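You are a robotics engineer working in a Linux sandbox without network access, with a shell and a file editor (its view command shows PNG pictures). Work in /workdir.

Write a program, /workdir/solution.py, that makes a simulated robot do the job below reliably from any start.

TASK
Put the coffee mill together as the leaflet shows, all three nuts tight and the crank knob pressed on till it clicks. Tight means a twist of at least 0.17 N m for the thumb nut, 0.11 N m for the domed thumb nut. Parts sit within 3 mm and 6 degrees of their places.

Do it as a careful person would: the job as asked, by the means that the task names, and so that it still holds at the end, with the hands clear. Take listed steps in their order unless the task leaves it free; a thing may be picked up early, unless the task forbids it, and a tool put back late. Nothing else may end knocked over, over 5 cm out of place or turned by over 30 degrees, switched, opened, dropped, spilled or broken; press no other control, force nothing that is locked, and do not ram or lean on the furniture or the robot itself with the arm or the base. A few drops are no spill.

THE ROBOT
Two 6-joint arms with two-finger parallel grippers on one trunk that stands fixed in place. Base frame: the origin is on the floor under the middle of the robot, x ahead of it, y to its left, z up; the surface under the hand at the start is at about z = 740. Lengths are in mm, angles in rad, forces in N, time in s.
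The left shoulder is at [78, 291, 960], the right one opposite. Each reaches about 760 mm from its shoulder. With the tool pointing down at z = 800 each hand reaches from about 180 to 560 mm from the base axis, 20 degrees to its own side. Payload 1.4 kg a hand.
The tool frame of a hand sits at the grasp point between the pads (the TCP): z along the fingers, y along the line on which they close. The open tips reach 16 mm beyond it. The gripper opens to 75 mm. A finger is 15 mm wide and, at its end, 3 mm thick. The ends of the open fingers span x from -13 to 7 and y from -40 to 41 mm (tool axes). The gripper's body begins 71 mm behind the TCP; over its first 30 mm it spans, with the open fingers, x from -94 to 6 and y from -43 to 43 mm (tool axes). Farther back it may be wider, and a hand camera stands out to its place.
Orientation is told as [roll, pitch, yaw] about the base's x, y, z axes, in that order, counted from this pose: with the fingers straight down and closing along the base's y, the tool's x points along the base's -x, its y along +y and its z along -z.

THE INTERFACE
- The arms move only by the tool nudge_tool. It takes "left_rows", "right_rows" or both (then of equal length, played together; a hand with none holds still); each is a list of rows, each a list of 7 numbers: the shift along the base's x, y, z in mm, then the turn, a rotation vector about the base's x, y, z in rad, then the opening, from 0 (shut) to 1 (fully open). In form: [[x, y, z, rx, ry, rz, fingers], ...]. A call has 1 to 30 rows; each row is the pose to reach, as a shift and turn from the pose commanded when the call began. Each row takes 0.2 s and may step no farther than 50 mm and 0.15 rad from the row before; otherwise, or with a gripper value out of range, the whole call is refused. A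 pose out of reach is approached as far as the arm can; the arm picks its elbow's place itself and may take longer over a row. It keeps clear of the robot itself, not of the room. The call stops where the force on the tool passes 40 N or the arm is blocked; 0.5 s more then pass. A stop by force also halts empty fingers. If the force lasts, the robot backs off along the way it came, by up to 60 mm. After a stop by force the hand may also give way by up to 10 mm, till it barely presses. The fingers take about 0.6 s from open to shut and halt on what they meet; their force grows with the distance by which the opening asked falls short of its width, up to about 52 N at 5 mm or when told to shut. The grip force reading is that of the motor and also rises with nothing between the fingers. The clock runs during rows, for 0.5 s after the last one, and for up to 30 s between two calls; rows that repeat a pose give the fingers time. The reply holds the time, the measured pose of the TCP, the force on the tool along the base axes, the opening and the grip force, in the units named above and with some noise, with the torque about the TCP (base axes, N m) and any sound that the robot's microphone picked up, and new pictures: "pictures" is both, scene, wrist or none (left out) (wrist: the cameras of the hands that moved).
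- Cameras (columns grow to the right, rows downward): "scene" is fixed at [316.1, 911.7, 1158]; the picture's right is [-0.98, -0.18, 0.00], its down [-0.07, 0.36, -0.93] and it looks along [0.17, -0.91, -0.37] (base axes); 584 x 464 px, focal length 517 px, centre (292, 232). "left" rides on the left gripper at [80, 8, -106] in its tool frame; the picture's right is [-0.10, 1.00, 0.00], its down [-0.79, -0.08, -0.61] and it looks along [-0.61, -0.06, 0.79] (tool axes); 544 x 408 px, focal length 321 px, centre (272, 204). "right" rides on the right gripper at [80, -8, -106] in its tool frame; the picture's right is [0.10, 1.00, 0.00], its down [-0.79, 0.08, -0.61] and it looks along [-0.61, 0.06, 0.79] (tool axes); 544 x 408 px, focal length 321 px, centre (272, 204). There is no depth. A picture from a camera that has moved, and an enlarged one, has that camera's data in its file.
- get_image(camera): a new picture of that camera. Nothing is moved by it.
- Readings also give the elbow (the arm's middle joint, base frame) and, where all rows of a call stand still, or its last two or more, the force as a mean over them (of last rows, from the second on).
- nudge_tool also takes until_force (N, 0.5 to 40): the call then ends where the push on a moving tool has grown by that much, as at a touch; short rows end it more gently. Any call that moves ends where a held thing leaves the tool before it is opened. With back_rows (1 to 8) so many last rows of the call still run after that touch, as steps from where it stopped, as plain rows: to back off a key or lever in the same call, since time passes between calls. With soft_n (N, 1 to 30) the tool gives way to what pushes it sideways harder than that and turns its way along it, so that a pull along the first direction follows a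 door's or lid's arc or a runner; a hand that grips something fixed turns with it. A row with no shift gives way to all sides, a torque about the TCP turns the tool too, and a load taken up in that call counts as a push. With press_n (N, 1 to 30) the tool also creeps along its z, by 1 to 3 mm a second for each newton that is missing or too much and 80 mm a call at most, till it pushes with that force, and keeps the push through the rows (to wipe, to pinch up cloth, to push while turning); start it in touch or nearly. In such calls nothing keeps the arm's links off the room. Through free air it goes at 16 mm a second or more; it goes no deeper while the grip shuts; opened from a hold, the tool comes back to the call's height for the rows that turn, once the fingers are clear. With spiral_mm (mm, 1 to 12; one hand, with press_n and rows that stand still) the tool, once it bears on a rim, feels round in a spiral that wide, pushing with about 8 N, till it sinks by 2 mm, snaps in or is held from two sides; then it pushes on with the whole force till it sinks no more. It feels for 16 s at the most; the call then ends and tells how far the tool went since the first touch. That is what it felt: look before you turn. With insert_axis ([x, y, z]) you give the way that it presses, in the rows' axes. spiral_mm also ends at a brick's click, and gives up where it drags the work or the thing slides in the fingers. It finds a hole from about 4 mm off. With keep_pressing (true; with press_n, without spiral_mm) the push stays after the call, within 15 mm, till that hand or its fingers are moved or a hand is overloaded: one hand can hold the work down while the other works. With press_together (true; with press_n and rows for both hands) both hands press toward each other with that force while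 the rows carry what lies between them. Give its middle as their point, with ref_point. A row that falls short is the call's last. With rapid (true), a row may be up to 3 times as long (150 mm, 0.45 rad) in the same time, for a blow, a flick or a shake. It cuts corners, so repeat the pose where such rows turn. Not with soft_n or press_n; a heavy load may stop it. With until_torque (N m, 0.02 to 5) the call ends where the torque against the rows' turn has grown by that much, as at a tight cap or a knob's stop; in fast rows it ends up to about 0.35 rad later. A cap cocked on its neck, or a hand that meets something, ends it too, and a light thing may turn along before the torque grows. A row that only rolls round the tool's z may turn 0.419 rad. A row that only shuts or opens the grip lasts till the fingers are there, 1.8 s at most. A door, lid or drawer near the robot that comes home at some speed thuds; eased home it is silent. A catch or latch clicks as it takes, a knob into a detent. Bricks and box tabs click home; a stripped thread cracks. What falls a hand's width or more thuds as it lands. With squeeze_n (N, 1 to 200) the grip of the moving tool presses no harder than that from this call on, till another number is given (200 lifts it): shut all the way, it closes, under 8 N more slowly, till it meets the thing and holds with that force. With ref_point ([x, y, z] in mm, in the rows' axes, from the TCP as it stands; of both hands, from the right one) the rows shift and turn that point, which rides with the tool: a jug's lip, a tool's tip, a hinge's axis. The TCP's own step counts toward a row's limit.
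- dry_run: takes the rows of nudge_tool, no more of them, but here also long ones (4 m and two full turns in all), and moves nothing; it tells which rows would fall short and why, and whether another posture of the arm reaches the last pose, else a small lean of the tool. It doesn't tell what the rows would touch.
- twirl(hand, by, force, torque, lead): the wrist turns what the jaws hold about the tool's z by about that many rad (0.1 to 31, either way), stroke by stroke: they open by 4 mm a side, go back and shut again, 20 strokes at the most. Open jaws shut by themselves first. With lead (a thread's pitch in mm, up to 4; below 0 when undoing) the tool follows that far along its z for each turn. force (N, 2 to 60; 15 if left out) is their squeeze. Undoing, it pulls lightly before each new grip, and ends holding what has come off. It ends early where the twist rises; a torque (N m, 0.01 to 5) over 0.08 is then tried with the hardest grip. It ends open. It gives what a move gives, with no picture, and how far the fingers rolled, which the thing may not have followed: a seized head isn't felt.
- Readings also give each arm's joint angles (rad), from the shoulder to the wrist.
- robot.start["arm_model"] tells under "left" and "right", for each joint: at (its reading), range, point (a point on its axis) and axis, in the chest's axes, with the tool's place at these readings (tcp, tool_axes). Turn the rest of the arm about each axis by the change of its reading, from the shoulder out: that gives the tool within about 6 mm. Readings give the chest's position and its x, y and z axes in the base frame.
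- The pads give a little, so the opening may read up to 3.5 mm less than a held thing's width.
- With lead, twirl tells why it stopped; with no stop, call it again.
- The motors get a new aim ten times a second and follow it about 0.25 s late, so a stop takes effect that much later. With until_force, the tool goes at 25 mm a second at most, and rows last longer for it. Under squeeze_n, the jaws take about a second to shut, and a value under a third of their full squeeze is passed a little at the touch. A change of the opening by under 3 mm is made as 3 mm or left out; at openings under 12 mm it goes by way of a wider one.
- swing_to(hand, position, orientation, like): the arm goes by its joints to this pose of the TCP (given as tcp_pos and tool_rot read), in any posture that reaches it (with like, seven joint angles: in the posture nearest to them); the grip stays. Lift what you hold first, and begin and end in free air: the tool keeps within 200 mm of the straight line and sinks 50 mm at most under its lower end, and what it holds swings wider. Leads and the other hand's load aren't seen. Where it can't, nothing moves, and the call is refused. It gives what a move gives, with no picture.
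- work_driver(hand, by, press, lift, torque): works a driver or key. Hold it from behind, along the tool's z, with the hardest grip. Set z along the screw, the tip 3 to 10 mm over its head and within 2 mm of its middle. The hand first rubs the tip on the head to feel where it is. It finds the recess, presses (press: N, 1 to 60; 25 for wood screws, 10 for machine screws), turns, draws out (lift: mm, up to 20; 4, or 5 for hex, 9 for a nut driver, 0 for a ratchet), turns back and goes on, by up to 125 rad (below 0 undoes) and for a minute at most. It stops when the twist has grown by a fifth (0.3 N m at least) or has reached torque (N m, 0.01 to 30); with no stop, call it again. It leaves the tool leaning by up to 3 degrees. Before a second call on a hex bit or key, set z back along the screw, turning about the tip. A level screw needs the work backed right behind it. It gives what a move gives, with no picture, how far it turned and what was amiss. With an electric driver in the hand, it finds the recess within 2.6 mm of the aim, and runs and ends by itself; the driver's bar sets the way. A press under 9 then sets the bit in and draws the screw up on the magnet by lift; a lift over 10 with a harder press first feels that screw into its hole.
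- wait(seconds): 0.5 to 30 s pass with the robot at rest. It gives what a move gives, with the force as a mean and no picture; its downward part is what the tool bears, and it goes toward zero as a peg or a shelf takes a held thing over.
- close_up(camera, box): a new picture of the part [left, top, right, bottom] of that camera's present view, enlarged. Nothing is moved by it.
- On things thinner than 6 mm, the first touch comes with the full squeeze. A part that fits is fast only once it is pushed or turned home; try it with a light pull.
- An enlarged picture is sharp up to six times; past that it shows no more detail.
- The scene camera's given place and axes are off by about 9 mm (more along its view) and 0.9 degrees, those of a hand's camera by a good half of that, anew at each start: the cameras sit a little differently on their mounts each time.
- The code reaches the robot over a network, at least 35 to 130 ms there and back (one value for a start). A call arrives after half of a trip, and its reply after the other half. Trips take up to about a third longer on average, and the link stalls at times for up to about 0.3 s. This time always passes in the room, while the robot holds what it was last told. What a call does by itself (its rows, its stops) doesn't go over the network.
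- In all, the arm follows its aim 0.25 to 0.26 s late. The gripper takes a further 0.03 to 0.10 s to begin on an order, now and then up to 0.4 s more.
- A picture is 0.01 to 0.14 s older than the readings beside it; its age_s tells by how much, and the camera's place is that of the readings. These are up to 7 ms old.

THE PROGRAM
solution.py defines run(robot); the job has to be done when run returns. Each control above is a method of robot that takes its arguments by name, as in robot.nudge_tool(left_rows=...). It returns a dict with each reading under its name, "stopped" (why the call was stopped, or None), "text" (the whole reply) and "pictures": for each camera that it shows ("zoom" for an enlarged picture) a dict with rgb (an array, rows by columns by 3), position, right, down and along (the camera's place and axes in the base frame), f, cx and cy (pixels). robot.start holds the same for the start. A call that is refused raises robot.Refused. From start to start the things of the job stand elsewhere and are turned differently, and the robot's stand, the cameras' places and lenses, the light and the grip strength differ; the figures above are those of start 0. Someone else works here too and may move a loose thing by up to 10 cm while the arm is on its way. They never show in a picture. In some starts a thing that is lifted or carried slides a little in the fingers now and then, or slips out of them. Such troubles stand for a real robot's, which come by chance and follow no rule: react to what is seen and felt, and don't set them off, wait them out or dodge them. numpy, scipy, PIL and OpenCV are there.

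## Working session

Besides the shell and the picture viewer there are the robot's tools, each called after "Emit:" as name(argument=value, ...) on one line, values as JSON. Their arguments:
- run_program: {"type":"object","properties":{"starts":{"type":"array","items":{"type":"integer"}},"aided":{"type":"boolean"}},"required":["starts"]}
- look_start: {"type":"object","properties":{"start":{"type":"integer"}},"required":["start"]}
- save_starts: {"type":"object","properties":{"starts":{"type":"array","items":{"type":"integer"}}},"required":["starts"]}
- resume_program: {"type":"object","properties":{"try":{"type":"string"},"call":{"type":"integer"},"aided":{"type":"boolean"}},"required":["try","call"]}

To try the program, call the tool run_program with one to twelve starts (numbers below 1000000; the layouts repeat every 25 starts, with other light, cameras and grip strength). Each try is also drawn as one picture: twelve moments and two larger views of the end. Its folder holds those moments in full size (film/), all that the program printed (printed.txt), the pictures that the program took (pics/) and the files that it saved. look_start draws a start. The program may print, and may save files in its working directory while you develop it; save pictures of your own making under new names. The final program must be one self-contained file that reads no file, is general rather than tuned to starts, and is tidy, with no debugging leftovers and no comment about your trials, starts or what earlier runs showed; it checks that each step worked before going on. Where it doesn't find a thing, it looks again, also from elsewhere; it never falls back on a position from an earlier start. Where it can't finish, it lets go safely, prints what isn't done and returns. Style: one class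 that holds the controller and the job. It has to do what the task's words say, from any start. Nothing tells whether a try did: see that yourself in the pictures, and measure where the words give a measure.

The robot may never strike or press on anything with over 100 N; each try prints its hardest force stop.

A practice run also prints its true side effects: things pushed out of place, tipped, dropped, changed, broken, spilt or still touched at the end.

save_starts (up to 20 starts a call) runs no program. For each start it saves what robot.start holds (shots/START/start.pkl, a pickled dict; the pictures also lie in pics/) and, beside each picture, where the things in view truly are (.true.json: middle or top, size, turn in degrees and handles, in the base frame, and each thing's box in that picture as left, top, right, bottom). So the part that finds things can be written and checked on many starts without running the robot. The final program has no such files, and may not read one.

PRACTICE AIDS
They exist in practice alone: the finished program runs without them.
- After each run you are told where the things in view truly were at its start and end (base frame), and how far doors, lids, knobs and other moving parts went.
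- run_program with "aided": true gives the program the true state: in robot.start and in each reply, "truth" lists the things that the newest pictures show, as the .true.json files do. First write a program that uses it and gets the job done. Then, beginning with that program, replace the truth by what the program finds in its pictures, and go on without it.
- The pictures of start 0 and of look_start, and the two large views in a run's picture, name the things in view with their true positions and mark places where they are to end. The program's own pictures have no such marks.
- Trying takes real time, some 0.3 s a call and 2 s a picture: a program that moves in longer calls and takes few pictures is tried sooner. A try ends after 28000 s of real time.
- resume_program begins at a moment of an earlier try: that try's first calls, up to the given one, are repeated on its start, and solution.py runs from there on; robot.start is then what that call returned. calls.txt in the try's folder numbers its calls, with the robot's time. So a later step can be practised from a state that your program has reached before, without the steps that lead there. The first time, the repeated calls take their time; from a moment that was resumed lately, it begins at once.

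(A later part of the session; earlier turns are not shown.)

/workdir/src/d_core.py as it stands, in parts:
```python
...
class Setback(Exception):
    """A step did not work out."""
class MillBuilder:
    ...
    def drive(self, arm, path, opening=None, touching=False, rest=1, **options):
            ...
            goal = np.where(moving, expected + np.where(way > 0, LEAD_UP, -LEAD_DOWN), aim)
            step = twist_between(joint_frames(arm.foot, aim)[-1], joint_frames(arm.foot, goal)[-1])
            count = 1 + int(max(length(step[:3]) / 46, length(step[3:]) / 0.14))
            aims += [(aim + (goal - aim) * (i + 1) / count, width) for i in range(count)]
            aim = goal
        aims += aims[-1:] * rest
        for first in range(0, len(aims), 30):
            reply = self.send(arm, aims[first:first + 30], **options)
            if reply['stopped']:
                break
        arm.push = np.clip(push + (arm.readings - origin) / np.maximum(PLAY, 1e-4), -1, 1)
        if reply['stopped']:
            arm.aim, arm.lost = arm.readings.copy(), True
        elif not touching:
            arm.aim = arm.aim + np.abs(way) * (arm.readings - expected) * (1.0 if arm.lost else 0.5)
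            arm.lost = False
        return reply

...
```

```bash
cd /workdir && cat src/e_plan.py src/dev.py exp/ph.py exp/p1.py exp/p2.py tools/b.sh tools/tab.py tools/mont.py
```

```text
    # ------------------------------------------------------------ keeping clear

    def cloud(self, *left_out):
        """Points on everything that stands about, but for the given things and those in a hand."""
        left_out = [*left_out] + [arm.held for arm in self.arms]
        return np.concatenate([carry(thing.pose, thing.shape.skin) for thing in self.things.values()
                               if not any(thing is other for other in left_out)])

    def clearance(self, arm, pose, opening, cloud):
        """How far the hand stays from the cloud, the table and the robot's own body; -1 out of reach."""
        if joint_angles(true_foot(arm), pose)[1] < 0.04:
            return -1.0
        hulls = hand_hulls(round(opening))
        corners = carry(pose, np.concatenate([hull.corners for hull in hulls[:-1]]))
        if min(body_distance(corners) - 18, body_distance(carry(pose, arm.mount[None, :3, 3])) - 26) < 0:
            return -1.0
        above_table = min(carry(pose, hull.corners[hull.corners[:, 2] < -30])[:, 2].min(initial=1e4) for hull in hulls)
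        near = cloud[(np.abs(cloud - carry(pose, (-20, 0, -90))) < 190).all(1)]
        return min(hull_distance(hulls, carry(inverse(pose), near)), above_table - TABLE)

    def load_clearance(self, arm, pose, tree):
        """How far the held thing stays from the points of the tree and from the table."""
        if arm.held is None:
            return 60.0
        skin = carry(pose @ arm.grasp, arm.held.shape.skin[::3])
        return min(tree.query(skin, distance_upper_bound=60)[0].min(), skin[:, 2].min() - TABLE,
                   body_distance(skin), 60)

    def allowed(self, arm, path):
        """Whether the robot itself sees nothing against these joint angles, one after the other."""
        start = joint_frames(arm.foot, arm.aim)[-1]
        rows = [twist_between(start, joint_frames(arm.foot, angles - arm.calibration[5:11])[-1]).tolist() + [0.5]
                for angles in path]
        return 'short' not in self.call('dry_run', **{f'{arm.side}_rows': rows})['text']

    def routes(self, arm, start, goal):
        """Ways between two sets of joint angles, the lowest first: up, across with the shoulder raised, down."""
        def lifted(angles, height):
            pose = self.hand(arm, angles)
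            for rise in np.arange(height, 0, -10):
                path = self.line(arm, pose, raised(pose, rise), 15)
                if path:
                    return [angles] + path
            return [angles]

        def between(a, b):
            return list(np.linspace(a, b, 2 + int(np.abs(b - a).max() / 0.04)))[1:]

        options = []
        for up, down in itertools.product((0, 40, 80, 130, 190), repeat=2):
            first, last = lifted(start, up), lifted(goal, down)[::-1]
            for swing in (0, 0.12, 0.25, 0.4) if up and down else (0,):
                a, b = first[-1] - swing * np.eye(6)[1], last[0] - swing * np.eye(6)[1]
                options.append((up + down + 900 * swing, first + between(first[-1], a) + between(a, b)
                                + between(b, last[0]) + last[1:]))
        return [path for _, path in sorted(options, key=lambda option: option[0])]

    def travel(self, arm, goal, opening=None, **options):
        """Move the hand, with what it holds, to the goal by a way that keeps clear of everything."""
        opening = arm.asked if opening is None else opening
        width = arm.opening if arm.held else max(opening, arm.opening)
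        partner = self.other(arm)
        hulls = hand_hulls(round(partner.opening))
        cloud = np.concatenate([self.cloud()] + [carry(self.hand(partner), hull.corners) for hull in hulls])
        tree = cKDTree(cloud)
        start, (end, _) = self.angles(arm), joint_angles(true_foot(arm), goal)
        known = {}

        def free(angles):
            key = angles.round(3).tobytes()
            if key not in known:
                pose = self.hand(arm, angles)
                known[key] = pose[:3, 3], min(self.clearance(arm, pose, width, cloud),
                                              self.load_clearance(arm, pose, tree))
            return known[key]

        def safe(angles, margin):
            position, room = free(angles)
            return room >= min(margin, *[gap - 2 + 0.15 * length(position - place)
                                         for place, gap in (free(start), free(end))])

        routes = self.routes(arm, start, end)
        for margin in (22, 12):
            for path in routes:
                if all(safe(angles, margin) for angles in path[::4] + path):
                    return self.drive(arm, self.thinned(arm, path), opening, **options)
        raise Setback(f'no clear way for the {arm.side} hand')

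    def thinned(self, arm, path):
        """As few of the path's steps as keep the hand's pace moderate."""
        kept, last = [], self.hand(arm, path[0])
        for angles in path[1:-1]:
            pose = self.hand(arm, angles)
            step = twist_between(last, pose)
            if length(step[:3]) > 22 or length(step[3:]) > 0.075:
                kept.append(angles)
                last = pose
        return kept + path[-1:]

    def park(self, arm):
        place = shift(240, 430 * arm.sign, 985) @ pointing(0.5 * arm.sign, 0.1)
        if length(self.hand(arm)[:3, 3] - place[:3, 3]) > 30:
            self.travel(arm, place)



# ================= dev harness =================
import pickle, time, os, re
np.set_printoptions(precision=2,suppress=True,linewidth=190)
TN={'coffee mill case':'case','mill drawer':'drawer','grinding ring':'ring','spindle':'spindle','hopper':'hopper','hopper lid':'lid','bush':'bush','setting wheel':'wheel','crank':'crank','washer':'washer','thumb nut':'nut','domed thumb nut':'dome','crank knob':'knob'}
ROUND={'ring','lid','bush','wheel','washer','nut','dome','knob'}
def tpose(t):
    T=standing(*t['centre'][:2],t['foot_top_z'][0],t['yaw']*DEG)
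    return T@shift(41.6,0,0)@turn(2,math.pi)@shift(83.2,0,0)@turn(2,math.pi) if t['name']=='crank' and 0 else T@shift(-41.6,0,0) if t['name']=='crank' else T
def ps(T): return f"({T[0,3]:.1f},{T[1,3]:.1f},{T[2,3]:.1f} yaw {yaw_of(T)/DEG:.1f} tilt {T[0,2]/DEG:.1f},{T[1,2]/DEG:.1f})"
def drawn(view,items,scale=1):
    im=cv2.resize(view.rgb[...,::-1],None,fx=scale,fy=scale,interpolation=cv2.INTER_CUBIC).copy()
    for k,(sh,T) in enumerate(items):
        for p in outline(view,sh,T,items[:k]+items[k+1:],6/scale).pixels*scale: cv2.circle(im,(int(p[0]*16-8),int(p[1]*16-8)),10,(0,255,0),-1,cv2.LINE_AA,4)
    return im
class Dev(MillBuilder):
    n=0; truth=None; k=0; verbose=False
    def call(s,control,**a):
        r=super().call(control,**a); s.n+=1; s.last={k:v for k,v in r.items() if k!='pictures'}
        if r.get('truth'): s.truth=r['truth']
        extra=[l for l in r['text'].split('\n') if not re.match(r'(left|right)_|time_s|chest|(left|right) joints allow|truth',l) and l.strip()] if control not in('close_up','get_image','dry_run') else []
        if r.get('stopped') or extra: print(f'   [{s.n}] {control}',r.get('stopped'),extra)
        return r
    def save(s,tag):
        d={k:v for k,v in vars(s).items() if k!='robot'}; d['start']=getattr(s,'start0',None) or s.robot.start
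        pickle.dump(d,open(f'ck_{tag}.pkl','wb')); print(f'CHECKPOINT {tag} at call {s.n}')
    @classmethod
    def load(c,robot,fn):
        s=c.__new__(c); d=pickle.load(open(fn,'rb')); s.start0=d.pop('start'); vars(s).update(d)
        class R:
            start=s.start0
            def __getattr__(self,k): return getattr(robot,k)
        s.robot=R(); return s
    def pic(s,view,items,tag=''):
        s.k+=1; cv2.imwrite(f'v{s.n:03d}_{s.k:02d}_{tag}.jpg',drawn(view,items))
    def show(s,arm,tag=''):
        h=arm.side; l=s.last
        print(f"[{s.n}] {tag} {ps(s.hand(arm)@turn(1,math.pi))} op {arm.opening} F {l.get(h+'_contact_force')} T {l.get(h+'_wrist_torque')} lag {np.round((arm.aim-arm.readings)*1e3)}")
    def tr(s,name):
        return [(t['centre'],t['yaw'],t['tilt'],t['foot_top_z']) for t in s.truth if TN.get(t['name'])==name]
    def scene(s,p,r=110):
        c=s.robot.start['pictures']['scene']; Y=np.array([c['right'],c['down'],c['along']])@(np.array(p)-c['position']); u,v=Y[:2]/Y[2]*c['f']+[c['cx'],c['cy']]; w=r*c['f']/Y[2]
        s.call('close_up',camera='scene',box=[int(max(0,u-w*1.26)),int(max(0,v-w)),int(min(584,u+w*1.26)),int(min(464,v+w))])
def pinch(x,y,tip,yaw,pitch=0.0):
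    back=np.interp(pitch/DEG,[0,10,30,45],[7,7,2.5,0])
    return standing(x,y,tip,yaw)@shift(-back)@pointing(0,pitch)@shift(-8,0,-15.5)
class Ph(Dev):
    def others(s,t): return [(o.shape,o.pose) for o in s.things.values() if o is not t and length(o.pose[:3,3]-t.pose[:3,3])<260]
    def locate(s,arm,t,radius=10,spread=(6,6,1.5,.01,.01,.05),margin=12):
        sh=t.shape; pts=carry(t.pose,list(itertools.product(*zip(sh.low-margin,sh.high+margin))))
        v=s.look(arm,pts)
        if arm.held: arm.held.pose=s.part(arm)
        oth=s.others(t)
        T=seek(v,sh,t.pose,radius,oth); f=refine(v,sh,T,spread,oth,prior=t.pose)
        print(f'[{s.n}] locate',t.name,ps(f.pose),'moved',f.pose[:3,3]-t.pose[:3,3],round(f.support,2),f.count); s.pic(v,[(sh,f.pose)],t.name); t.pose=f.pose; return v
    def case(s,arm):
        c=s.things['case']; T0=c.pose; s.locate(arm,c,spread=(6,6,3,.02,.02,.03)); M=c.pose@inverse(T0)
        for t in s.things.values():
            if getattr(t,'fitted',0): t.pose=M@t.pose
    def inhand(s,arm,v=None):
        t=arm.held; sh=t.shape; hand=s.hand(arm); T=hand@arm.grasp
        v=v or s.look(arm,carry(T,list(itertools.product(*zip(sh.low-5,sh.high+5))))); hand=v.tool
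        T=seek(v,sh,hand@arm.grasp,5); f=refine(v,sh,T,[4,4,2,.06,.06,.06],prior=hand@arm.grasp)
        g=inverse(hand)@f.pose; print(f'[{s.n}] inhand',t.name,twist_between(arm.grasp,g)*[1,1,1,57,57,57],'origin',g[:3,3],round(f.support,2),f.count); s.pic(v,[(sh,f.pose)],'held'); arm.grasp=g; t.pose=f.pose
    def pick(s,arm,t,G,width,squeeze=30,lift=40,extra=16,**k):
        op=min(75,width+extra); rnd=t.anchor.round; y0=yaw_of(t.pose)
        s.travel(arm,raised(t.pose@G,45),opening=op); s.locate(arm,t,**k)
        t.pose=standing(*t.pose[:3,3],y0) if rnd else upright(t.pose)
        s.settle(arm,raised(t.pose@G,14),tolerance=1); s.go(arm,t.pose@G,pace=8); print('   at grasp',twist_between(t.pose@G,s.hand(arm))*[1,1,1,57,57,57])
        s.grip(arm,0,squeeze_n=squeeze); s.show(arm,'gripped')
        arm.held=t; arm.grasp=inverse(s.hand(arm))@t.pose
        if lift: s.go(arm,raised(s.hand(arm),lift),pace=12); s.inhand(arm)
    def hold_at(s,arm,P): return P@inverse(arm.grasp)
    def part(s,arm): return s.hand(arm)@arm.grasp
    def rel(s,arm): return ps(inverse(s.things['case'].pose)@s.part(arm))
    def release(s,arm,op,up=30):
        arm.held.pose=s.part(arm); arm.held.fitted=True; s.grip(arm,op); arm.held=None
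        if up: s.go(arm,raised(s.hand(arm),up),pace=12,pictures='wrist')
    def best(s,arm,t,tip,width,pitches=(0,10,20,30),yaws=range(-170,181,10),z=None):
        cl=s.cloud(t); out=[]
        for p in pitches:
            for y in yaws:
                G=pinch(0,0,tip,y*DEG-yaw_of(t.pose),p*DEG); c=min(s.clearance(arm,raised(t.pose@G,h),width+16,cl) for h in(0,45))
                out.append((min(c,12)+10*min(joint_angles(true_foot(arm),t.pose@G)[1],.4)-p*.2-abs(y)*.01,p,y,c,G))
        b=max(out,key=lambda o:o[0]); print('best',t.name,b[:4]); return b[4]
def G(x,y,z,yaw,pitch=0,roll=0): return shift(x,y,z)@pointing(yaw*DEG,pitch*DEG,roll*DEG)
def run(robot):
    s=Dev(robot); L,R=s.arms
    for t in robot.start['truth']:
        n=TN.get(t['name'])
        if n:
            key=n if n not in s.things else n+'2'
            if n in s.things and length(s.things[n].pose[:2,3]-t['centre'][:2])<5: continue
            s.things[key]=Record(name=key,shape=SHAPES[n],pose=tpose(t),anchor=Record(pose=tpose(t),round=n in ROUND))
    print(list(s.things)); case=s.things['case']; c=case.pose[:3,3]
    def sight(arm,view,first):
        items=[(t.shape,t.anchor.pose) for t in s.things.values()]; out=[]
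        corr=np.eye(4)
        for t in sorted(s.things.values(),key=lambda t:t.name!='case'):
            T=corr@t.anchor.pose; oth=[(o.shape,corr@o.anchor.pose) for o in s.things.values() if o is not t]
            if t is case:
                T=seek(view,t.shape,T,45 if first else 20,oth); f=refine(view,t.shape,T,[20,20,20,.08,.08,.08],oth,(9,6,4,2,1.5)); corr=f.pose@inverse(t.anchor.pose)
            else:
                T=seek(view,t.shape,T,6,oth); f=refine(view,t.shape,T,[5,5,3,.02,.02,.05],oth,(2,1.5))
            if f.support>.6 and f.count>25: s.note(view,t,f); out.append((t.shape,f.pose))
            if t is case: print(arm.side,'case',ps(f.pose),round(f.support,2),f.count)
        s.calibrate(); s.pic(view,out)
    for arm in s.arms:
        view=s.look(arm,picture=robot.start['pictures'][arm.side]); arm.fingers=fit_mount([view],arm.mount); arm.calibration[11:]=arm.fingers.twist
    for arm in s.arms:
        o=s.other(arm); s.go(o,shift(230,o.sign*400,980)@pointing(0,5*DEG))
        for i,(yaw,pitch,dz,back) in enumerate([(0,5,0,110),(-50,5,-20,100),(-85,8,-10,60),(45,10,-30,80),(-20,25,-20,130)]):
            yaw*=arm.sign*DEG; p=c[:2]-back*np.array([math.cos(yaw),math.sin(yaw)])
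            try: r=s.go(arm,shift(*p,985+dz)@pointing(yaw,pitch*DEG),pace=35,pictures='wrist')
            except Setback as e: print(e); continue
            sight(arm,s.look(arm,picture=r['pictures'][arm.side]),i<2)
            print('   ',arm.calibration[:3],arm.calibration[3:11]/DEG,arm.calibration[11:14])
    s.go(R,shift(230,-400,980)@pointing(0,5*DEG))
    for t in s.things.values(): print(t.name,ps(t.pose),ps(t.anchor.pose)); t.pose=t.anchor.pose
    print('slop',np.std([x.slop for x in s.shots],0)*1e3)
    s.save('cal')
def run(robot):
    s=Ph.load(robot,'/workdir/runs/010_start12/ck_cal.pkl'); L,R=s.arms; T=s.things; case=T['case']; d=T['drawer']
    for yaw in(0,180):
        Gd=pinch(0,-36.5,34,yaw*DEG,0); print(yaw,s.clearance(L,d.pose@Gd,25,s.cloud(d)),[s.clearance(L,case.pose@shift(0,y,10)@Gd,7,s.cloud(d)) for y in(-135,-60,-50,-40)])
    Gd=pinch(8,-36.5,34,180*DEG,0)
    Gd=max([pinch(0,-36.5,34,y*DEG,0) for y in(0,180)],key=lambda g:min(s.clearance(L,d.pose@g,25,s.cloud(d)),s.clearance(L,case.pose@shift(0,-135,10)@g,7,s.cloud(d))))
    s.pick(L,d,Gd,7,squeeze=200,lift=30)
    slot=lambda y,z=10.2: case.pose@shift(0,y,z)
    s.travel(L,s.hold_at(L,slot(-65-62-14,14)))
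    s.case(L); s.inhand(L)
    s.settle(L,s.hold_at(L,slot(-65-62-4)),point=carry(L.grasp,(0,62,0))); print(s.rel(L))
    s.scene(case.pose[:3,3]+(-70,0,50))
    s.go(L,s.hold_at(L,slot(-58)),pace=6,touching=True,pictures='wrist'); s.show(L); print(s.rel(L),s.tr('drawer'),s.tr('case'))
    s.release(L,16,25); print(s.tr('drawer'),s.tr('case'))
    s.save('d0')
#!/bin/bash
# b.sh extra.py : dev build
cd /workdir; cat src/[a-z]_*.py src/dev.py "$@" > solution.py
import json,pickle,glob
short={'coffee mill case':'case','mill drawer':'drw','grinding ring':'ring','spindle':'spin','hopper':'hop','hopper lid':'lid','bush':'bush','setting wheel':'whl','crank':'crk','washer':'wsh','thumb nut':'nut','domed thumb nut':'dome','crank knob':'knob'}
def truth(s):
    T={}
    for c in ('scene','left','right'):
        for t in json.load(open(f'/workdir/shots/{s}/pics/000_{c}.true.json'))['things']:
            T[(t['name'],tuple(t['centre']))]=t
    return list(T.values())
if __name__=='__main__':
  for s in range(25):
    d=pickle.load(open(f'shots/{s}/start.pkl','rb'))
    T=truth(s)
    am=d['arm_model']
    print(s,'L',d['left_tcp_pos'],'R',d['right_tcp_pos'],'chest',d['chest position'],'sh',am['left']['point'][0],am['right']['point'][0],'cam',d['pictures']['scene']['position'],'z0',T[0]['foot_top_z'][0])
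    print('    ',' '.join(f"{short[t['name']]}({t['centre'][0]:.0f},{t['centre'][1]:.0f},{t['yaw']:.0f})" for t in sorted(T,key=lambda t:t['name']) if t['name'] in short))
import sys, cv2, numpy as np
def mont(files, out, cols=3, scale=1.0, label=True):
    ims=[]
    for f in files:
        im=cv2.imread(f) if isinstance(f,str) else f.copy()
        if scale!=1: im=cv2.resize(im,None,fx=scale,fy=scale,interpolation=cv2.INTER_AREA if scale<1 else cv2.INTER_CUBIC)
        if label and isinstance(f,str): cv2.putText(im,'/'.join(f.split('/')[-3:]),(4,14),0,0.45,(0,255,0),1)
        ims.append(im)
    h=max(i.shape[0] for i in ims); w=max(i.shape[1] for i in ims)
    rows=(len(ims)+cols-1)//cols
    M=np.zeros((rows*h,cols*w,3),np.uint8)
    for k,i in enumerate(ims):
        r,c=divmod(k,cols); M[r*h:r*h+i.shape[0],c*w:c*w+i.shape[1]]=i
    cv2.imwrite(out,M)
if __name__=='__main__':
    mont(sys.argv[4:],sys.argv[1],int(sys.argv[2]),float(sys.argv[3]))
```

```bash
cd /workdir && python3 tools/tab.py | grep -v "^[0-9]" | cat -n | sed 's/^ *//' | awk '{ $1=$1-1; print }' ; cat runs/013_start12/printed.txt | tail -30; cat shots/12/pics/000_scene.true.json | head -60
```

```text
0 bush(440,155,-73) case(565,148,-173) crk(350,409,85) knob(300,-71,166) dome(369,-68,-6) ring(458,10,143) hop(544,337,159) lid(353,297,176) drw(289,30,0) whl(389,178,92) spin(569,-71,-82) nut(378,-7,32) nut(690,-98,-8) wsh(518,-78,-82)
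1 bush(531,-187,178) case(531,86,81) crk(360,231,101) knob(541,-49,37) dome(413,185,0) ring(437,-56,104) hop(608,293,-166) lid(441,258,89) drw(371,74,1) whl(456,-169,76) spin(680,-116,-100) nut(349,-121,128) nut(674,27,58) wsh(629,-107,-100)
2 bush(633,-200,1) case(456,35,-8) crk(238,225,-81) knob(427,-107,-125) dome(235,59,-153) ring(307,-54,-30) hop(510,316,-123) lid(358,220,-2) drw(317,74,5) whl(581,22,-69) spin(541,-114,-94) nut(371,-96,5) nut(569,-45,47) wsh(490,-110,-94)
3 bush(263,396,161) case(530,188,26) crk(306,323,-95) knob(300,0,52) dome(397,18,-33) ring(610,7,34) hop(514,369,2) lid(388,354,-91) drw(338,198,-102) whl(319,101,164) spin(516,-33,-114) nut(301,-136,-146) nut(714,-86,36) wsh(468,-11,-114)
4 case(455,105,155) crk(201,299,-131) knob(438,-44,147) dome(574,-193,-174) ring(213,-110,-44) hop(463,317,109) lid(317,279,-83) drw(233,53,173) whl(285,182,-36) spin(362,-66,-64) nut(520,-61,19) nut(307,122,123) wsh(315,-89,-64)
5 bush(408,294,-22) case(576,189,-91) crk(370,366,-147) knob(353,-106,56) dome(579,-41,-151) ring(365,46,22) hop(637,348,-3) lid(499,331,-81) drw(408,165,-155) whl(454,-29,-161) spin(527,42,-87) nut(376,-16,-8) nut(634,-88,157) wsh(475,39,-87)
6 bush(280,-45,-95) case(424,48,-99) crk(255,224,-108) knob(279,-188,19) dome(340,-201,164) ring(364,-97,-122) hop(499,235,103) lid(350,195,-172) drw(282,70,1) whl(549,-71,52) spin(481,-217,-74) nut(251,-290,-105) nut(452,-69,134) wsh(431,-231,-74)
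7 bush(393,-46,-121) case(510,56,-103) crk(261,264,-86) knob(397,-112,-3) dome(387,133,-134) ring(323,-171,58) hop(495,234,92) lid(351,254,-144) drw(308,51,3) whl(380,7,180) spin(535,-157,-77) nut(258,-157,174) nut(479,-88,8) wsh(484,-169,-77)
8 case(479,80,-94) crk(296,301,-101) knob(336,206,160) dome(515,-152,15) ring(416,-49,-160) hop(563,370,52) lid(400,300,-177) drw(318,94,-144) whl(306,-75,10) spin(610,-76,-78) nut(559,193,-34) nut(633,14,1) wsh(559,-87,-78)
9 bush(321,-74,145) case(480,124,-91) crk(461,365,95) knob(331,-143,97) dome(618,21,-75) ring(390,2,-173) hop(578,280,2) lid(366,281,-109) drw(336,138,3) whl(395,-88,-99) spin(615,-95,-68) nut(484,-127,-135) nut(620,-29,-36) wsh(567,-114,-68)
10 bush(449,-116,105) case(491,124,-91) crk(274,318,75) knob(293,-160,27) dome(364,-74,25) ring(614,131,173) hop(584,277,-88) lid(378,323,6) drw(362,89,177) whl(555,-86,-132) spin(487,-54,-88) nut(358,-128,101) nut(559,-22,136) wsh(435,-56,-88)
11 bush(556,23,-17) case(429,78,-91) crk(253,250,-72) knob(577,-96,59) dome(552,91,29) ring(322,-50,-121) hop(521,248,73) lid(364,225,-142) drw(263,79,-1) whl(371,-189,132) spin(491,-157,-70) nut(524,-42,131) nut(256,-38,-168) wsh(443,-175,-70)
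12 bush(411,-48,-63) case(368,153,-92) crk(210,349,133) knob(396,8,-94) dome(520,195,-66) ring(497,40,4) hop(463,310,-93) lid(313,361,85) drw(215,182,-20) whl(242,-16,65) spin(523,-52,-96) nut(326,-104,-32) nut(484,94,14) wsh(472,-47,-96)
13 bush(269,-47,103) case(395,188,-5) crk(200,371,-82) knob(207,-144,-101) dome(434,-34,60) ring(439,34,56) hop(472,382,-4) lid(290,334,-3) drw(219,123,32) whl(380,-105,-116) spin(505,-137,-96) nut(288,-4,-45) nut(377,29,-87) wsh(454,-132,-96)
14 bush(264,-75,-175) case(423,63,-89) crk(242,180,-102) knob(414,-102,27) dome(633,-231,-29) ring(320,-153,-42) hop(515,312,111) lid(355,221,-71) drw(265,35,-173) whl(544,27,0) spin(584,-134,-87) nut(407,-196,-57) nut(587,188,-77) wsh(532,-137,-87)
15 bush(563,85,85) case(403,215,-95) crk(233,494,94) knob(478,75,-169) dome(227,63,-16) ring(530,189,108) hop(543,479,-166) lid(304,375,-161) drw(371,45,80) whl(254,221,-103) spin(540,-4,-69) nut(572,265,134) nut(287,130,139) wsh(492,-23,-69)
16 bush(336,136,176) case(491,34,111) crk(246,207,-71) knob(340,-148,97) dome(321,-2,-81) ring(330,81,108) hop(519,295,-49) lid(342,240,-114) drw(244,48,-7) whl(459,-203,-93) spin(517,-126,-100) nut(586,-96,7) nut(571,-184,-110) wsh(466,-116,-100)
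17 bush(274,158,30) case(446,89,5) crk(250,261,-94) knob(447,-150,30) dome(376,-169,-71) ring(522,-149,-98) hop(509,284,-69) lid(358,290,117) drw(290,0,24) whl(568,50,102) spin(517,-51,-85) nut(582,-59,29) nut(387,-39,117)
18 bush(530,-136,-99) case(503,21,166) crk(438,210,-89) knob(278,-243,-118) dome(598,-127,59) ring(413,-118,-114) hop(551,200,-91) lid(348,188,63) drw(314,4,-7) whl(347,-242,-39) spin(517,-219,-83) nut(352,-104,-103) nut(338,-167,-173) wsh(465,-226,-83)
19 bush(409,-29,-48) case(490,95,168) crk(276,315,10) knob(253,-276,-20) dome(451,-199,124) ring(311,13,105) hop(491,263,1) lid(308,233,-91) drw(286,106,86) whl(334,-138,159) spin(541,-127,-99) nut(550,-44,36) nut(454,-61,-30) wsh(489,-120,-99)
20 bush(215,-156,-168) case(385,65,-90) crk(240,263,89) knob(206,-207,108) dome(203,-109,128) ring(284,-79,-26) hop(477,266,1) lid(323,215,-23) drw(229,68,-170) whl(328,-186,-161) spin(452,-96,-107) nut(503,-195,-96) nut(489,107,-102) wsh(403,-80,-107)
21 bush(321,59,-94) case(485,165,-90) crk(294,312,100) knob(431,-68,-16) dome(395,50,73) ring(612,108,-59) hop(554,359,-45) lid(397,366,-68) drw(326,191,84) whl(385,-6,80) spin(591,-65,-70) nut(291,4,106) nut(597,167,6) wsh(542,-83,-70)
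22 bush(404,-90,124) case(466,155,-15) crk(305,435,-119) knob(235,-55,-116) dome(487,10,-14) ring(308,136,-112) hop(477,338,-80) lid(312,312,-91) drw(200,316,-170) whl(221,43,-62) spin(404,2,-99) nut(554,-120,-169) wsh(353,10,-99)
23 bush(216,375,147) case(421,172,-95) crk(264,383,-84) knob(245,63,75) dome(273,134,-163) ring(351,11,37) hop(514,387,-47) lid(352,394,113) drw(285,230,-5) whl(579,254,-12) spin(566,-36,-108) nut(492,62,-127) nut(421,51,-158) wsh(517,-20,-108)
24 bush(335,-50,-14) case(435,65,-90) crk(254,220,-44) knob(285,125,172) dome(578,-196,129) ring(463,-102,-102) hop(524,281,-145) lid(367,210,-173) drw(566,65,-169) whl(326,63,174) spin(583,-129,-88) nut(326,-129,-115) nut(399,-95,-89) wsh(531,-130,-88)
0 9.5 [-1.0, np.float64(11.691047037037043), np.float64(3.358864999999949), 0.0]
180 -1.0 [-1.0, np.float64(9.0), np.float64(3.358864999999949), 0.0]
[11] locate drawer (209.4,180.2,739.9 yaw -20.1 tilt -0.1,1.0) moved [-1.06 -1.05 -0.14] 0.56 972
   at grasp [ 0.22 -0.11  0.27  0.08 -0.14 -0.08]
[15] gripped (198.0,145.4,789.4 yaw -20.2 tilt 0.0,-0.0) op 7.1 F [-1.8, -0.7, 4.1] T [0.09, -0.14, 0.04] lag [  6.  14.  14. -10.  -9.  -7.]
[17] inhand drawer [-0.3   0.45  0.18  0.9  -0.18  0.04] origin [ 1.01 37.07 49.76] 0.5 970
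Traceback (most recent call last):
  File "solution.py", line 970, in run
    s.travel(L,s.hold_at(L,slot(-65-62-14,14)))
    ~~~~~~~~^^^^^^^^^^^^^^^^^^^^^^^^^^^^^^^^^^^
  File "solution.py", line 857, in travel
    raise Setback(f'no clear way for the {arm.side} hand')
<run_path>.Setback: no clear way for the left hand
{"time_s": 0.0, "things": [{"name": "coffee mill case", "centre": [368.0, 153.0, 794.0], "size": [146.0, 146.0, 108.0], "yaw": -92.0, "tilt": 0, "foot_top_z": [740.0, 848.0], "box": [227, 209, 331, 319]}, {"name": "mill drawer", "centre": [215.0, 182.0, 763.0], "size": [70.0, 124.0, 46.0], "yaw": -20.0, "tilt": 0, "foot_top_z": [740.0, 786.0], "box": [325, 271, 392, 343]}, {"name": "grinding ring", "centre": [497.0, 40.0, 752.0], "size": [44.0, 44.0, 24.0], "yaw": 4.0, "tilt": 0, "foot_top_z": [740.0, 764.0], "box": [227, 210, 250, 233]}, {"name": "spindle", "centre": [523.0, -52.0, 813.0], "size": [27.0, 27.0, 130.0], "yaw": -96.0, "tilt": 0, "foot_top_z": [748.0, 878.0], "box": [237, 142, 250, 191]}, {"name": "hopper", "centre": [463.0, 310.0, 760.0], "size": [126.0, 126.0, 40.0], "yaw": -93.0, "tilt": 0, "foot_top_z": [740.0, 780.0], "box": [139, 293, 245, 375]}, {"name": "hopper lid", "centre": [313.0, 361.0, 751.0], "size": [80.0, 80.0, 22.0], "yaw": 85.0, "tilt": 0, "foot_top_z": [740.0, 762.0], "box": [242, 358, 296, 406]}, {"name": "bush", "centre": [411.0, -48.0, 745.0], "size": [18.0, 18.0, 10.0], "yaw": -63.0, "tilt": 0, "foot_top_z": [740.0, 750.0], "box": [288, 203, 297, 211]}, {"name": "setting wheel", "centre": [242.0, -16.0, 744.0], "size": [36.0, 36.0, 8.0], "yaw": 65.0, "tilt": 0, "foot_top_z": [740.0, 748.0], "box": [359, 226, 377, 241]}, {"name": "crank", "centre": [210.0, 349.0, 750.0], "size": [105.0, 22.0, 21.0], "yaw": 133.0, "tilt":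 0, "foot_top_z": [740.0, 761.0], "box": [318, 365, 359, 428]}, {"name": "washer", "centre": [472.0, -47.0, 774.0], "size": [20.0, 20.0, 3.0], "yaw": -96.0, "tilt": 0, "foot_top_z": [773.0, 776.0], "box": [261, 187, 270, 194]}, {"name": "thumb nut", "centre": [326.0, -104.0, 752.0], "size": [22.0, 22.0, 24.0], "yaw": -32.0, "tilt": 0, "foot_top_z": [740.0, 764.0], "box": [333, 190, 344, 203]}, {"name": "thumb nut", "centre": [484.0, 94.0, 752.0], "size": [22.0, 22.0, 24.0], "yaw": 14.0, "tilt": 0, "foot_top_z": [740.0, 764.0], "box": [228, 231, 240, 247]}, {"name": "domed thumb nut", "centre": [520.0, 195.0, 751.0], "size": [24.0, 24.0, 23.0], "yaw": -66.0, "tilt": 0, "foot_top_z": [740.0, 763.0], "box": [187, 265, 201, 280]}, {"name": "crank knob", "centre": [396.0, 8.0, 757.0], "size": [30.0, 30.0, 34.0], "yaw": -94.0, "tilt": 0, "foot_top_z": [740.0, 773.0], "box": [284, 211, 299, 221]}, {"name": "bamboo peg", "centre": [307.0, -155.0, 790.0], "size": [12.0, 12.0, 90.0], "yaw": -90.0, "tilt": 0, "foot_top_z": [745.0, 835.0], "box": [350, 152, 359, 182]}, {"name": "bamboo peg", "centre": [349.0, -155.0, 790.0], "size": [12.0, 12.0, 90.0], "yaw": -90.0, "tilt": 0, "foot_top_z": [745.0, 835.0], "box": [332, 172, 337, 179]}]}
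```

View /workdir/start0/pics/000_scene.png

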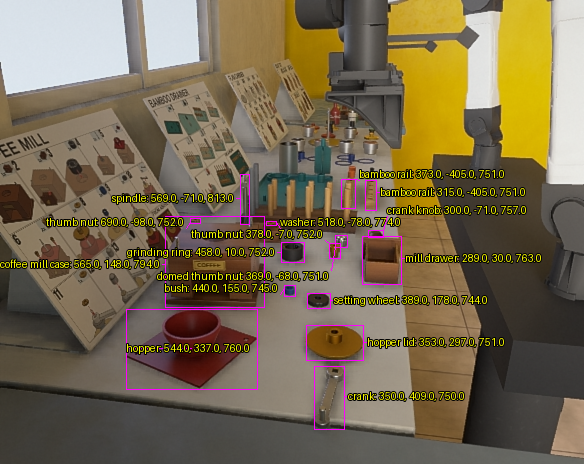

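```bash
cd /workdir && ls runs/013_start12 runs/013_start12/pics runs/010_start12 viz pics
```

```text
pics:

runs/010_start12:
calls.txt
ck_cal.pkl
film
film.png
pics
printed.txt
solution.py
v002_01_.jpg
v003_02_.jpg
v004_03_.jpg
v005_04_.jpg
v006_05_.jpg
v008_06_.jpg

runs/013_start12:
calls.txt
film
film.png
pics
printed.txt
solution.py
v011_07_drawer.jpg
v017_08_held.jpg

runs/013_start12/pics:
017_zoom.json
017_zoom.png
024_zoom.json
024_zoom.png

viz:
m1.png
m2.png
```

Emit:
run_program(starts=[11], aided=true)

```text
start 11: the program crashed; ended at 10 s after 13 calls; force stops 0; side effects: none; picture: runs/014_start11/film.png
truly, at the start (base frame, mm): coffee mill case middle [429.0, 78.0, 794.0], turned -91.0 degrees; mill drawer middle [263.0, 79.0, 763.0], turned -1.0 degrees; grinding ring middle [322.0, -50.0, 752.0], turned -121.0 degrees; spindle middle [491.0, -157.0, 813.0], turned -70.0 degrees; hopper middle [521.0, 248.0, 760.0], turned 73.0 degrees; hopper lid middle [364.0, 225.0, 751.0], turned -142.0 degrees; bush middle [556.0, 23.0, 745.0], turned -17.0 degrees; setting wheel middle [371.0, -189.0, 744.0], turned 132.0 degrees; crank middle [253.0, 250.0, 750.0], turned -72.0 degrees; washer middle [443.0, -175.0, 774.0], turned -70.0 degrees; thumb nut middle [524.0, -42.0, 752.0], turned 131.0 degrees; thumb nut middle [256.0, -38.0, 752.0], turned -168.0 degrees; domed thumb nut middle [552.0, 91.0, 751.0], turned 29.0 degrees; crank knob middle [577.0, -96.0, 757.0], turned 59.0 degrees; bamboo peg middle [315.0, -255.0, 790.0], turned -90.0 degrees; bamboo peg middle [357.0, -255.0, 790.0], turned -90.0 degrees
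truly, at the end (base frame, mm): coffee mill case middle [429.0, 78.0, 794.0], turned -91.0 degrees; mill drawer middle [263.0, 79.0, 763.0], turned -1.0 degrees; grinding ring middle [322.0, -50.0, 752.0], turned -121.0 degrees; spindle middle [491.0, -157.0, 813.0], turned -70.0 degrees; hopper middle [521.0, 248.0, 760.0], turned 73.0 degrees; hopper lid middle [364.0, 225.0, 751.0], turned -142.0 degrees; bush middle [556.0, 23.0, 745.0], turned -17.0 degrees; setting wheel middle [371.0, -189.0, 744.0], turned 132.0 degrees; crank middle [253.0, 250.0, 750.0], turned -72.0 degrees; washer middle [443.0, -175.0, 774.0], turned -70.0 degrees; thumb nut middle [524.0, -42.0, 752.0], turned 131.0 degrees; thumb nut middle [256.0, -38.0, 752.0], turned -168.0 degrees; domed thumb nut middle [552.0, 91.0, 751.0], turned 29.0 degrees; crank knob middle [577.0, -96.0, 757.0], turned 59.0 degrees; bamboo peg middle [315.0, -255.0, 790.0], turned -90.0 degrees; bamboo peg middle [357.0, -255.0, 790.0], turned -90.0 degrees
3.358864999999949), 0.0]
180 -1.0 [-1.0, np.float64(9.0), np.float64(3.358864999999949), 0.0]
   [10] nudge_tool None ['left hand out of reach, approached as far as the arm can: row 6 (row 6: the arm would meet the other arm; short by 29.0 mm and 0.035 rad)']
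[11] locate drawer (210.4,181.3,740.0 yaw -19.6 tilt 0.0,0.0) moved [0. 0. 0.] 0.0 0
   [12] nudge_tool None ['left hand out of reach, approached as far as the arm can: row 1 (row 1: the arm would meet the other arm; short by 40.0 mm and 0.035 rad)']
   [13] nudge_tool None ['left hand out of reach, approached as far as the arm can: row 1 (row 1: the arm would meet the other arm; short by 38.0 mm and 0.035 rad)']
   [14] nudge_tool None ['left hand out of reach, approached as far as the arm can: row 1 (row 1: the arm would meet the other arm; short by 40.0 mm and 0.035 rad)']
   [15] nudge_tool None ['left hand out of reach, approached as far as the arm can: row 1 (row 1: the arm would meet the other arm; short by 38.0 mm and 0.035 rad)']
   [16] nudge_tool None ['left hand out of reach, approached as far as the arm can: row 1 (row 1: the arm would meet the other arm; short by 37.0 mm and 0.035 rad)']
   [17] nudge_tool None ['left hand out of reach, approached as far as the arm can: row 1 (row 1: the arm would meet the other arm; short by 41.0 mm and 0.035 rad)']
   [18] nudge_tool None ['left hand out of reach, approached as far as the arm can: row 1 (row 1: the arm would meet the other arm; short by 45.0 mm and 0.052 rad)']
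   at grasp [ 134.63 -136.1   120.06    0.61    3.09   11.87]
[20] gripped (333.7,10.2,909.3 yaw -7.8 tilt 3.0,-0.3) op 0.0 F [-0.2, -0.9, -0.4] T [0.0, -0.02, -0.06] lag [ -13. -270.  654. -423.   28. -104.]
   [21] nudge_tool None ['left hand out of reach, approached as far as the arm can: row 1 (row 1: the arm would meet the other arm; short by 34.0 mm and 0.0 rad)']
[22] inhand drawer [-0.  0.  0. -0. -0.  0.] origin [136.18 153.12 176.37] 0.0 0
Traceback (most recent call last):
  File "solution.py", line 970, in run
    s.travel(L,s.hold_at(L,slot(-65-62-14,14)))
    ~~~~~~~~^^^^^^^^^^^^^^^^^^^^^^^^^^^^^^^^^^^
  File "solution.py", line 857, in travel
    raise Setback(f'no clear way for the {arm.side} hand')
<run_path>.Setback: no clear way for the left hand
```

```bash
cd /workdir && ls runs/002_start1 runs/002_start1/* runs/004_start1/pics | head -60
```

```text
runs/002_start1:
pics

runs/002_start1/pics:
000_left.json
000_left.png
000_right.json
000_right.png
000_scene.json
000_scene.png

runs/004_start1/pics:
000_left.json
000_left.png
000_right.json
000_right.png
000_scene.json
000_scene.png
001_zoom.json
001_zoom.png
002_zoom.json
002_zoom.png
003_zoom.json
003_zoom.png
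004_zoom.json
004_zoom.png
005_zoom.json
005_zoom.png
006_zoom.json
006_zoom.png
007_zoom.json
007_zoom.png
008_zoom.json
008_zoom.png
009_zoom.json
009_zoom.png
010_zoom.json
010_zoom.png
011_zoom.json
011_zoom.png
012_zoom.json
012_zoom.png
013_zoom.json
013_zoom.png
014_zoom.json
014_zoom.png
015_zoom.json
015_zoom.png
016_zoom.json
016_zoom.png
017_zoom.json
017_zoom.png
018_zoom.json
018_zoom.png
019_zoom.json
019_zoom.png
020_zoom.json
020_zoom.png
021_zoom.json
021_zoom.png
```

```bash
cd /workdir && python3 tools/mont.py viz/m1.png 5 0.45 runs/004_start1/pics/0{01,02,03,04,05,06,07,08,09,10,11,12,13,14,15,16,17,18,19,20}_zoom.png
```

```text
(no output)
```

View /workdir/viz/m1.png

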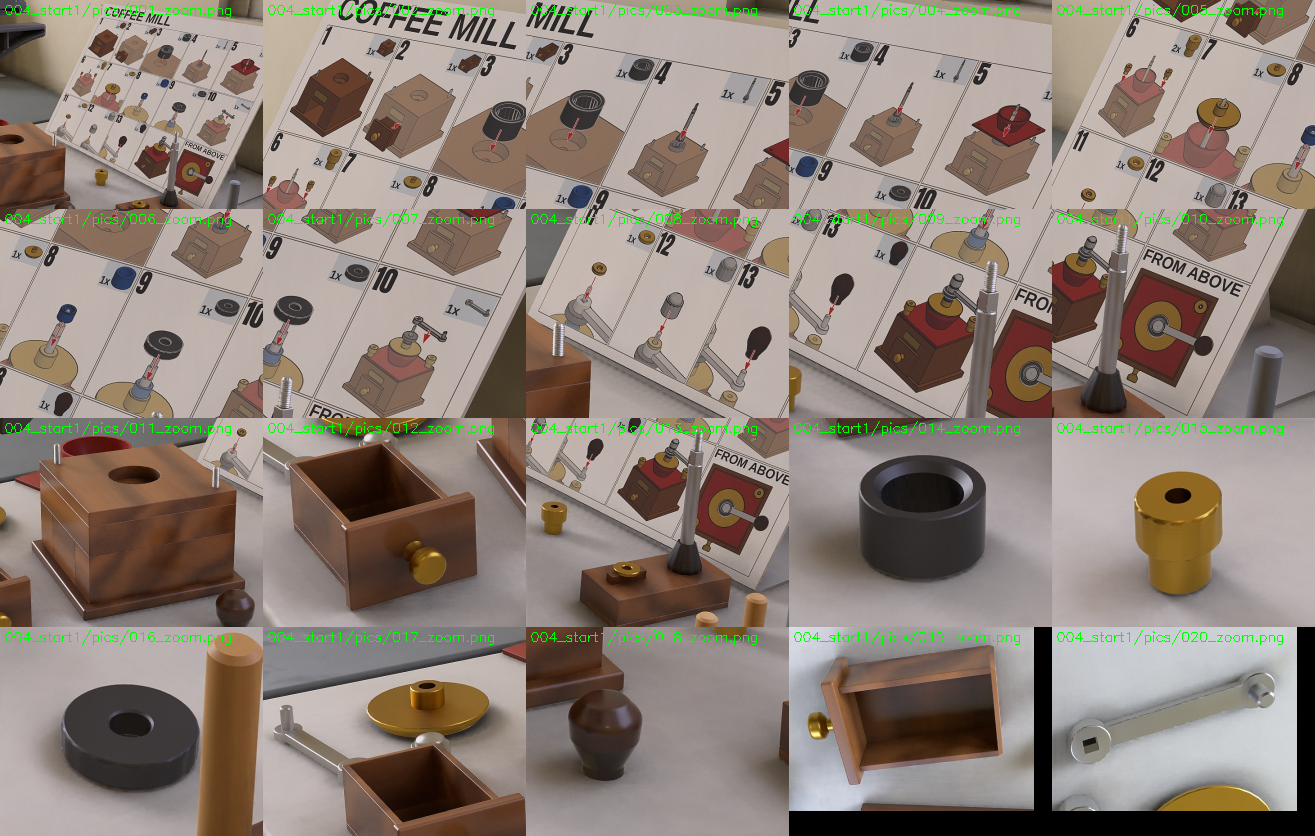

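```bash
cd /workdir && python3 - <<'E'
import re
p='src/d_core.py'; s=open(p).read()
s=s.replace("""            if reply['stopped']:
                break
        arm.push""","""            if reply['stopped'] or 'out of reach' in reply['text']:
                break
        arm.push""")
s=s.replace("""        if reply['stopped']:
            arm.aim, arm.lost = arm.readings.copy(), True
        elif""","""        if reply['stopped'] or 'out of reach' in reply['text']:
            arm.aim, arm.lost = arm.readings.copy(), True
            if not reply['stopped']:
                raise Setback(f'the {arm.side} arm fell short')
        elif""")
open(p,'w').write(s)
E
tools/b.sh exp/ph.py exp/p1.py
```

```text
(no output)
```

Emit:
run_program(starts=[11], aided=true)

```text
start 11: the program ran to its end; ended at 34 s after 10 calls; force stops 0; side effects: none; picture: runs/015_start11/film.png
truly, at the start (base frame, mm): coffee mill case middle [429.0, 78.0, 794.0], turned -91.0 degrees; mill drawer middle [263.0, 79.0, 763.0], turned -1.0 degrees; grinding ring middle [322.0, -50.0, 752.0], turned -121.0 degrees; spindle middle [491.0, -157.0, 813.0], turned -70.0 degrees; hopper middle [521.0, 248.0, 760.0], turned 73.0 degrees; hopper lid middle [364.0, 225.0, 751.0], turned -142.0 degrees; bush middle [556.0, 23.0, 745.0], turned -17.0 degrees; setting wheel middle [371.0, -189.0, 744.0], turned 132.0 degrees; crank middle [253.0, 250.0, 750.0], turned -72.0 degrees; washer middle [443.0, -175.0, 774.0], turned -70.0 degrees; thumb nut middle [524.0, -42.0, 752.0], turned 131.0 degrees; thumb nut middle [256.0, -38.0, 752.0], turned -168.0 degrees; domed thumb nut middle [552.0, 91.0, 751.0], turned 29.0 degrees; crank knob middle [577.0, -96.0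, 757.0], turned 59.0 degrees; bamboo peg middle [315.0, -255.0, 790.0], turned -90.0 degrees; bamboo peg middle [357.0, -255.0, 790.0], turned -90.0 degrees
truly, at the end (base frame, mm): coffee mill case middle [429.0, 78.0, 794.0], turned -91.0 degrees; mill drawer middle [263.0, 79.0, 763.0], turned -1.0 degrees; grinding ring middle [322.0, -50.0, 752.0], turned -121.0 degrees; spindle middle [491.0, -157.0, 813.0], turned -70.0 degrees; hopper middle [521.0, 248.0, 760.0], turned 73.0 degrees; hopper lid middle [364.0, 225.0, 751.0], turned -142.0 degrees; bush middle [556.0, 23.0, 745.0], turned -17.0 degrees; setting wheel middle [371.0, -189.0, 744.0], turned 132.0 degrees; crank middle [253.0, 250.0, 750.0], turned -72.0 degrees; washer middle [443.0, -175.0, 774.0], turned -70.0 degrees; thumb nut middle [524.0, -42.0, 752.0], turned 131.0 degrees; thumb nut middle [256.0, -38.0, 752.0], turned -168.0 degrees; domed thumb nut middle [552.0, 91.0, 751.0], turned 29.0 degrees; crank knob middle [577.0, -96.0, 757.0], turned 59.0 degrees; bamboo peg middle [315.0, -299.0, 790.0], turned -90.0 degrees; bamboo peg middle [357.0, -299.0, 790.0], turned -90.0 degrees
3,-0.4) 0.85 444
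    [-0.    0.   -3.25] [ 0.08 -0.86 -0.01  0.21 -0.2  -1.37  0.38  0.05] [-4.27  0.09  4.61]
left case (434.5,80.9,741.4 yaw -91.6 tilt -0.1,-0.6) 0.86 566
    [ 0.    0.   -3.36] [-0.38 -0.96  0.07  0.86 -0.41 -1.35  0.39  0.8 ] [-3.94 -0.01  4.85]
left case (435.2,81.3,739.8 yaw -90.9 tilt 0.4,-0.5) 0.85 342
    [ 0.    0.   -3.24] [-0.38 -1.01  0.17  0.66 -0.04 -1.52  0.38  1.38] [-3.9  -0.13  4.88]
left case (435.4,80.7,741.1 yaw -90.1 tilt 0.2,0.1) 0.85 566
    [ 0.    0.   -2.83] [-0.23 -1.12  0.09  0.85 -0.14 -1.53  0.3   1.58] [-3.79 -0.    4.98]
left case (437.3,79.4,739.7 yaw -90.0 tilt 0.0,0.2) 0.8 516
    [0.   0.   0.66] [-0.19 -1.15  0.06  1.18  0.19 -2.15  0.27  1.56] [-3.78  0.01  4.94]
the right hand cannot reach its goal
right case (438.9,83.0,752.8 yaw -92.2 tilt -2.5,-0.5) 0.85 524
    [ 2.51 -2.44 -0.  ] [ 0.15 -0.55 -0.76  0.74  0.71  0.7   1.26  1.47] [-2.5   4.76  1.27]
the right hand cannot reach its goal
the right hand cannot reach its goal
right case (429.9,75.4,743.3 yaw -91.6 tilt -0.5,-0.1) 0.87 519
    [ 3.03 -2.37 -0.94] [-0.13 -0.89 -0.92  0.33  1.4   0.62  1.79  1.59] [-2.46  4.84  1.33]
case (429.0,78.0,740.0 yaw -91.0 tilt 0.0,0.0) (428.0,72.5,740.0 yaw -91.5 tilt 0.0,0.0)
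drawer (263.0,79.0,740.0 yaw -1.0 tilt 0.0,0.0) (261.9,74.5,740.0 yaw -1.8 tilt 0.0,0.0)
ring (322.0,-50.0,740.0 yaw -121.0 tilt 0.0,0.0) (319.0,-55.1,740.0 yaw -121.5 tilt 0.0,0.0)
spindle (491.0,-157.0,748.0 yaw -70.0 tilt 0.0,0.0) (489.4,-165.8,748.0 yaw -75.9 tilt 0.0,0.0)
hopper (521.0,248.0,740.0 yaw 73.0 tilt 0.0,0.0) (522.2,240.9,740.0 yaw 72.7 tilt 0.0,0.0)
lid (364.0,225.0,740.0 yaw -142.0 tilt 0.0,0.0) (364.2,219.6,740.0 yaw -142.7 tilt 0.0,0.0)
bush (556.0,23.0,740.0 yaw -17.0 tilt 0.0,0.0) (554.1,16.5,740.0 yaw -17.9 tilt 0.0,0.0)
wheel (371.0,-189.0,740.0 yaw 132.0 tilt 0.0,0.0) (366.3,-194.0,740.0 yaw 131.4 tilt 0.0,0.0)
crank (240.1,289.6,740.0 yaw -72.0 tilt 0.0,0.0) (241.9,285.2,740.0 yaw -73.0 tilt 0.0,0.0)
washer (443.0,-175.0,773.0 yaw -70.0 tilt 0.0,0.0) (439.5,-181.6,773.0 yaw -70.6 tilt 0.0,0.0)
nut (524.0,-42.0,740.0 yaw 131.0 tilt 0.0,0.0) (522.1,-49.2,740.0 yaw 130.1 tilt 0.0,0.0)
nut2 (256.0,-38.0,740.0 yaw -168.0 tilt 0.0,0.0) (253.2,-42.2,740.0 yaw -167.9 tilt 0.0,0.0)
dome (552.0,91.0,740.0 yaw 29.0 tilt 0.0,0.0) (551.6,84.1,740.0 yaw 28.2 tilt 0.0,0.0)
knob (577.0,-96.0,740.0 yaw 59.0 tilt 0.0,0.0) (573.6,-103.6,740.0 yaw 59.0 tilt 0.0,0.0)
slop [0.38 0.51 0.54 0.67 0.4  0.53]
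CHECKPOINT cal at call 10
```

```bash
cd /workdir && sed -i 's#runs/010_start12#runs/015_start11#' exp/p2.py && tools/b.sh exp/ph.py exp/p2.py
```

```text
(no output)
```

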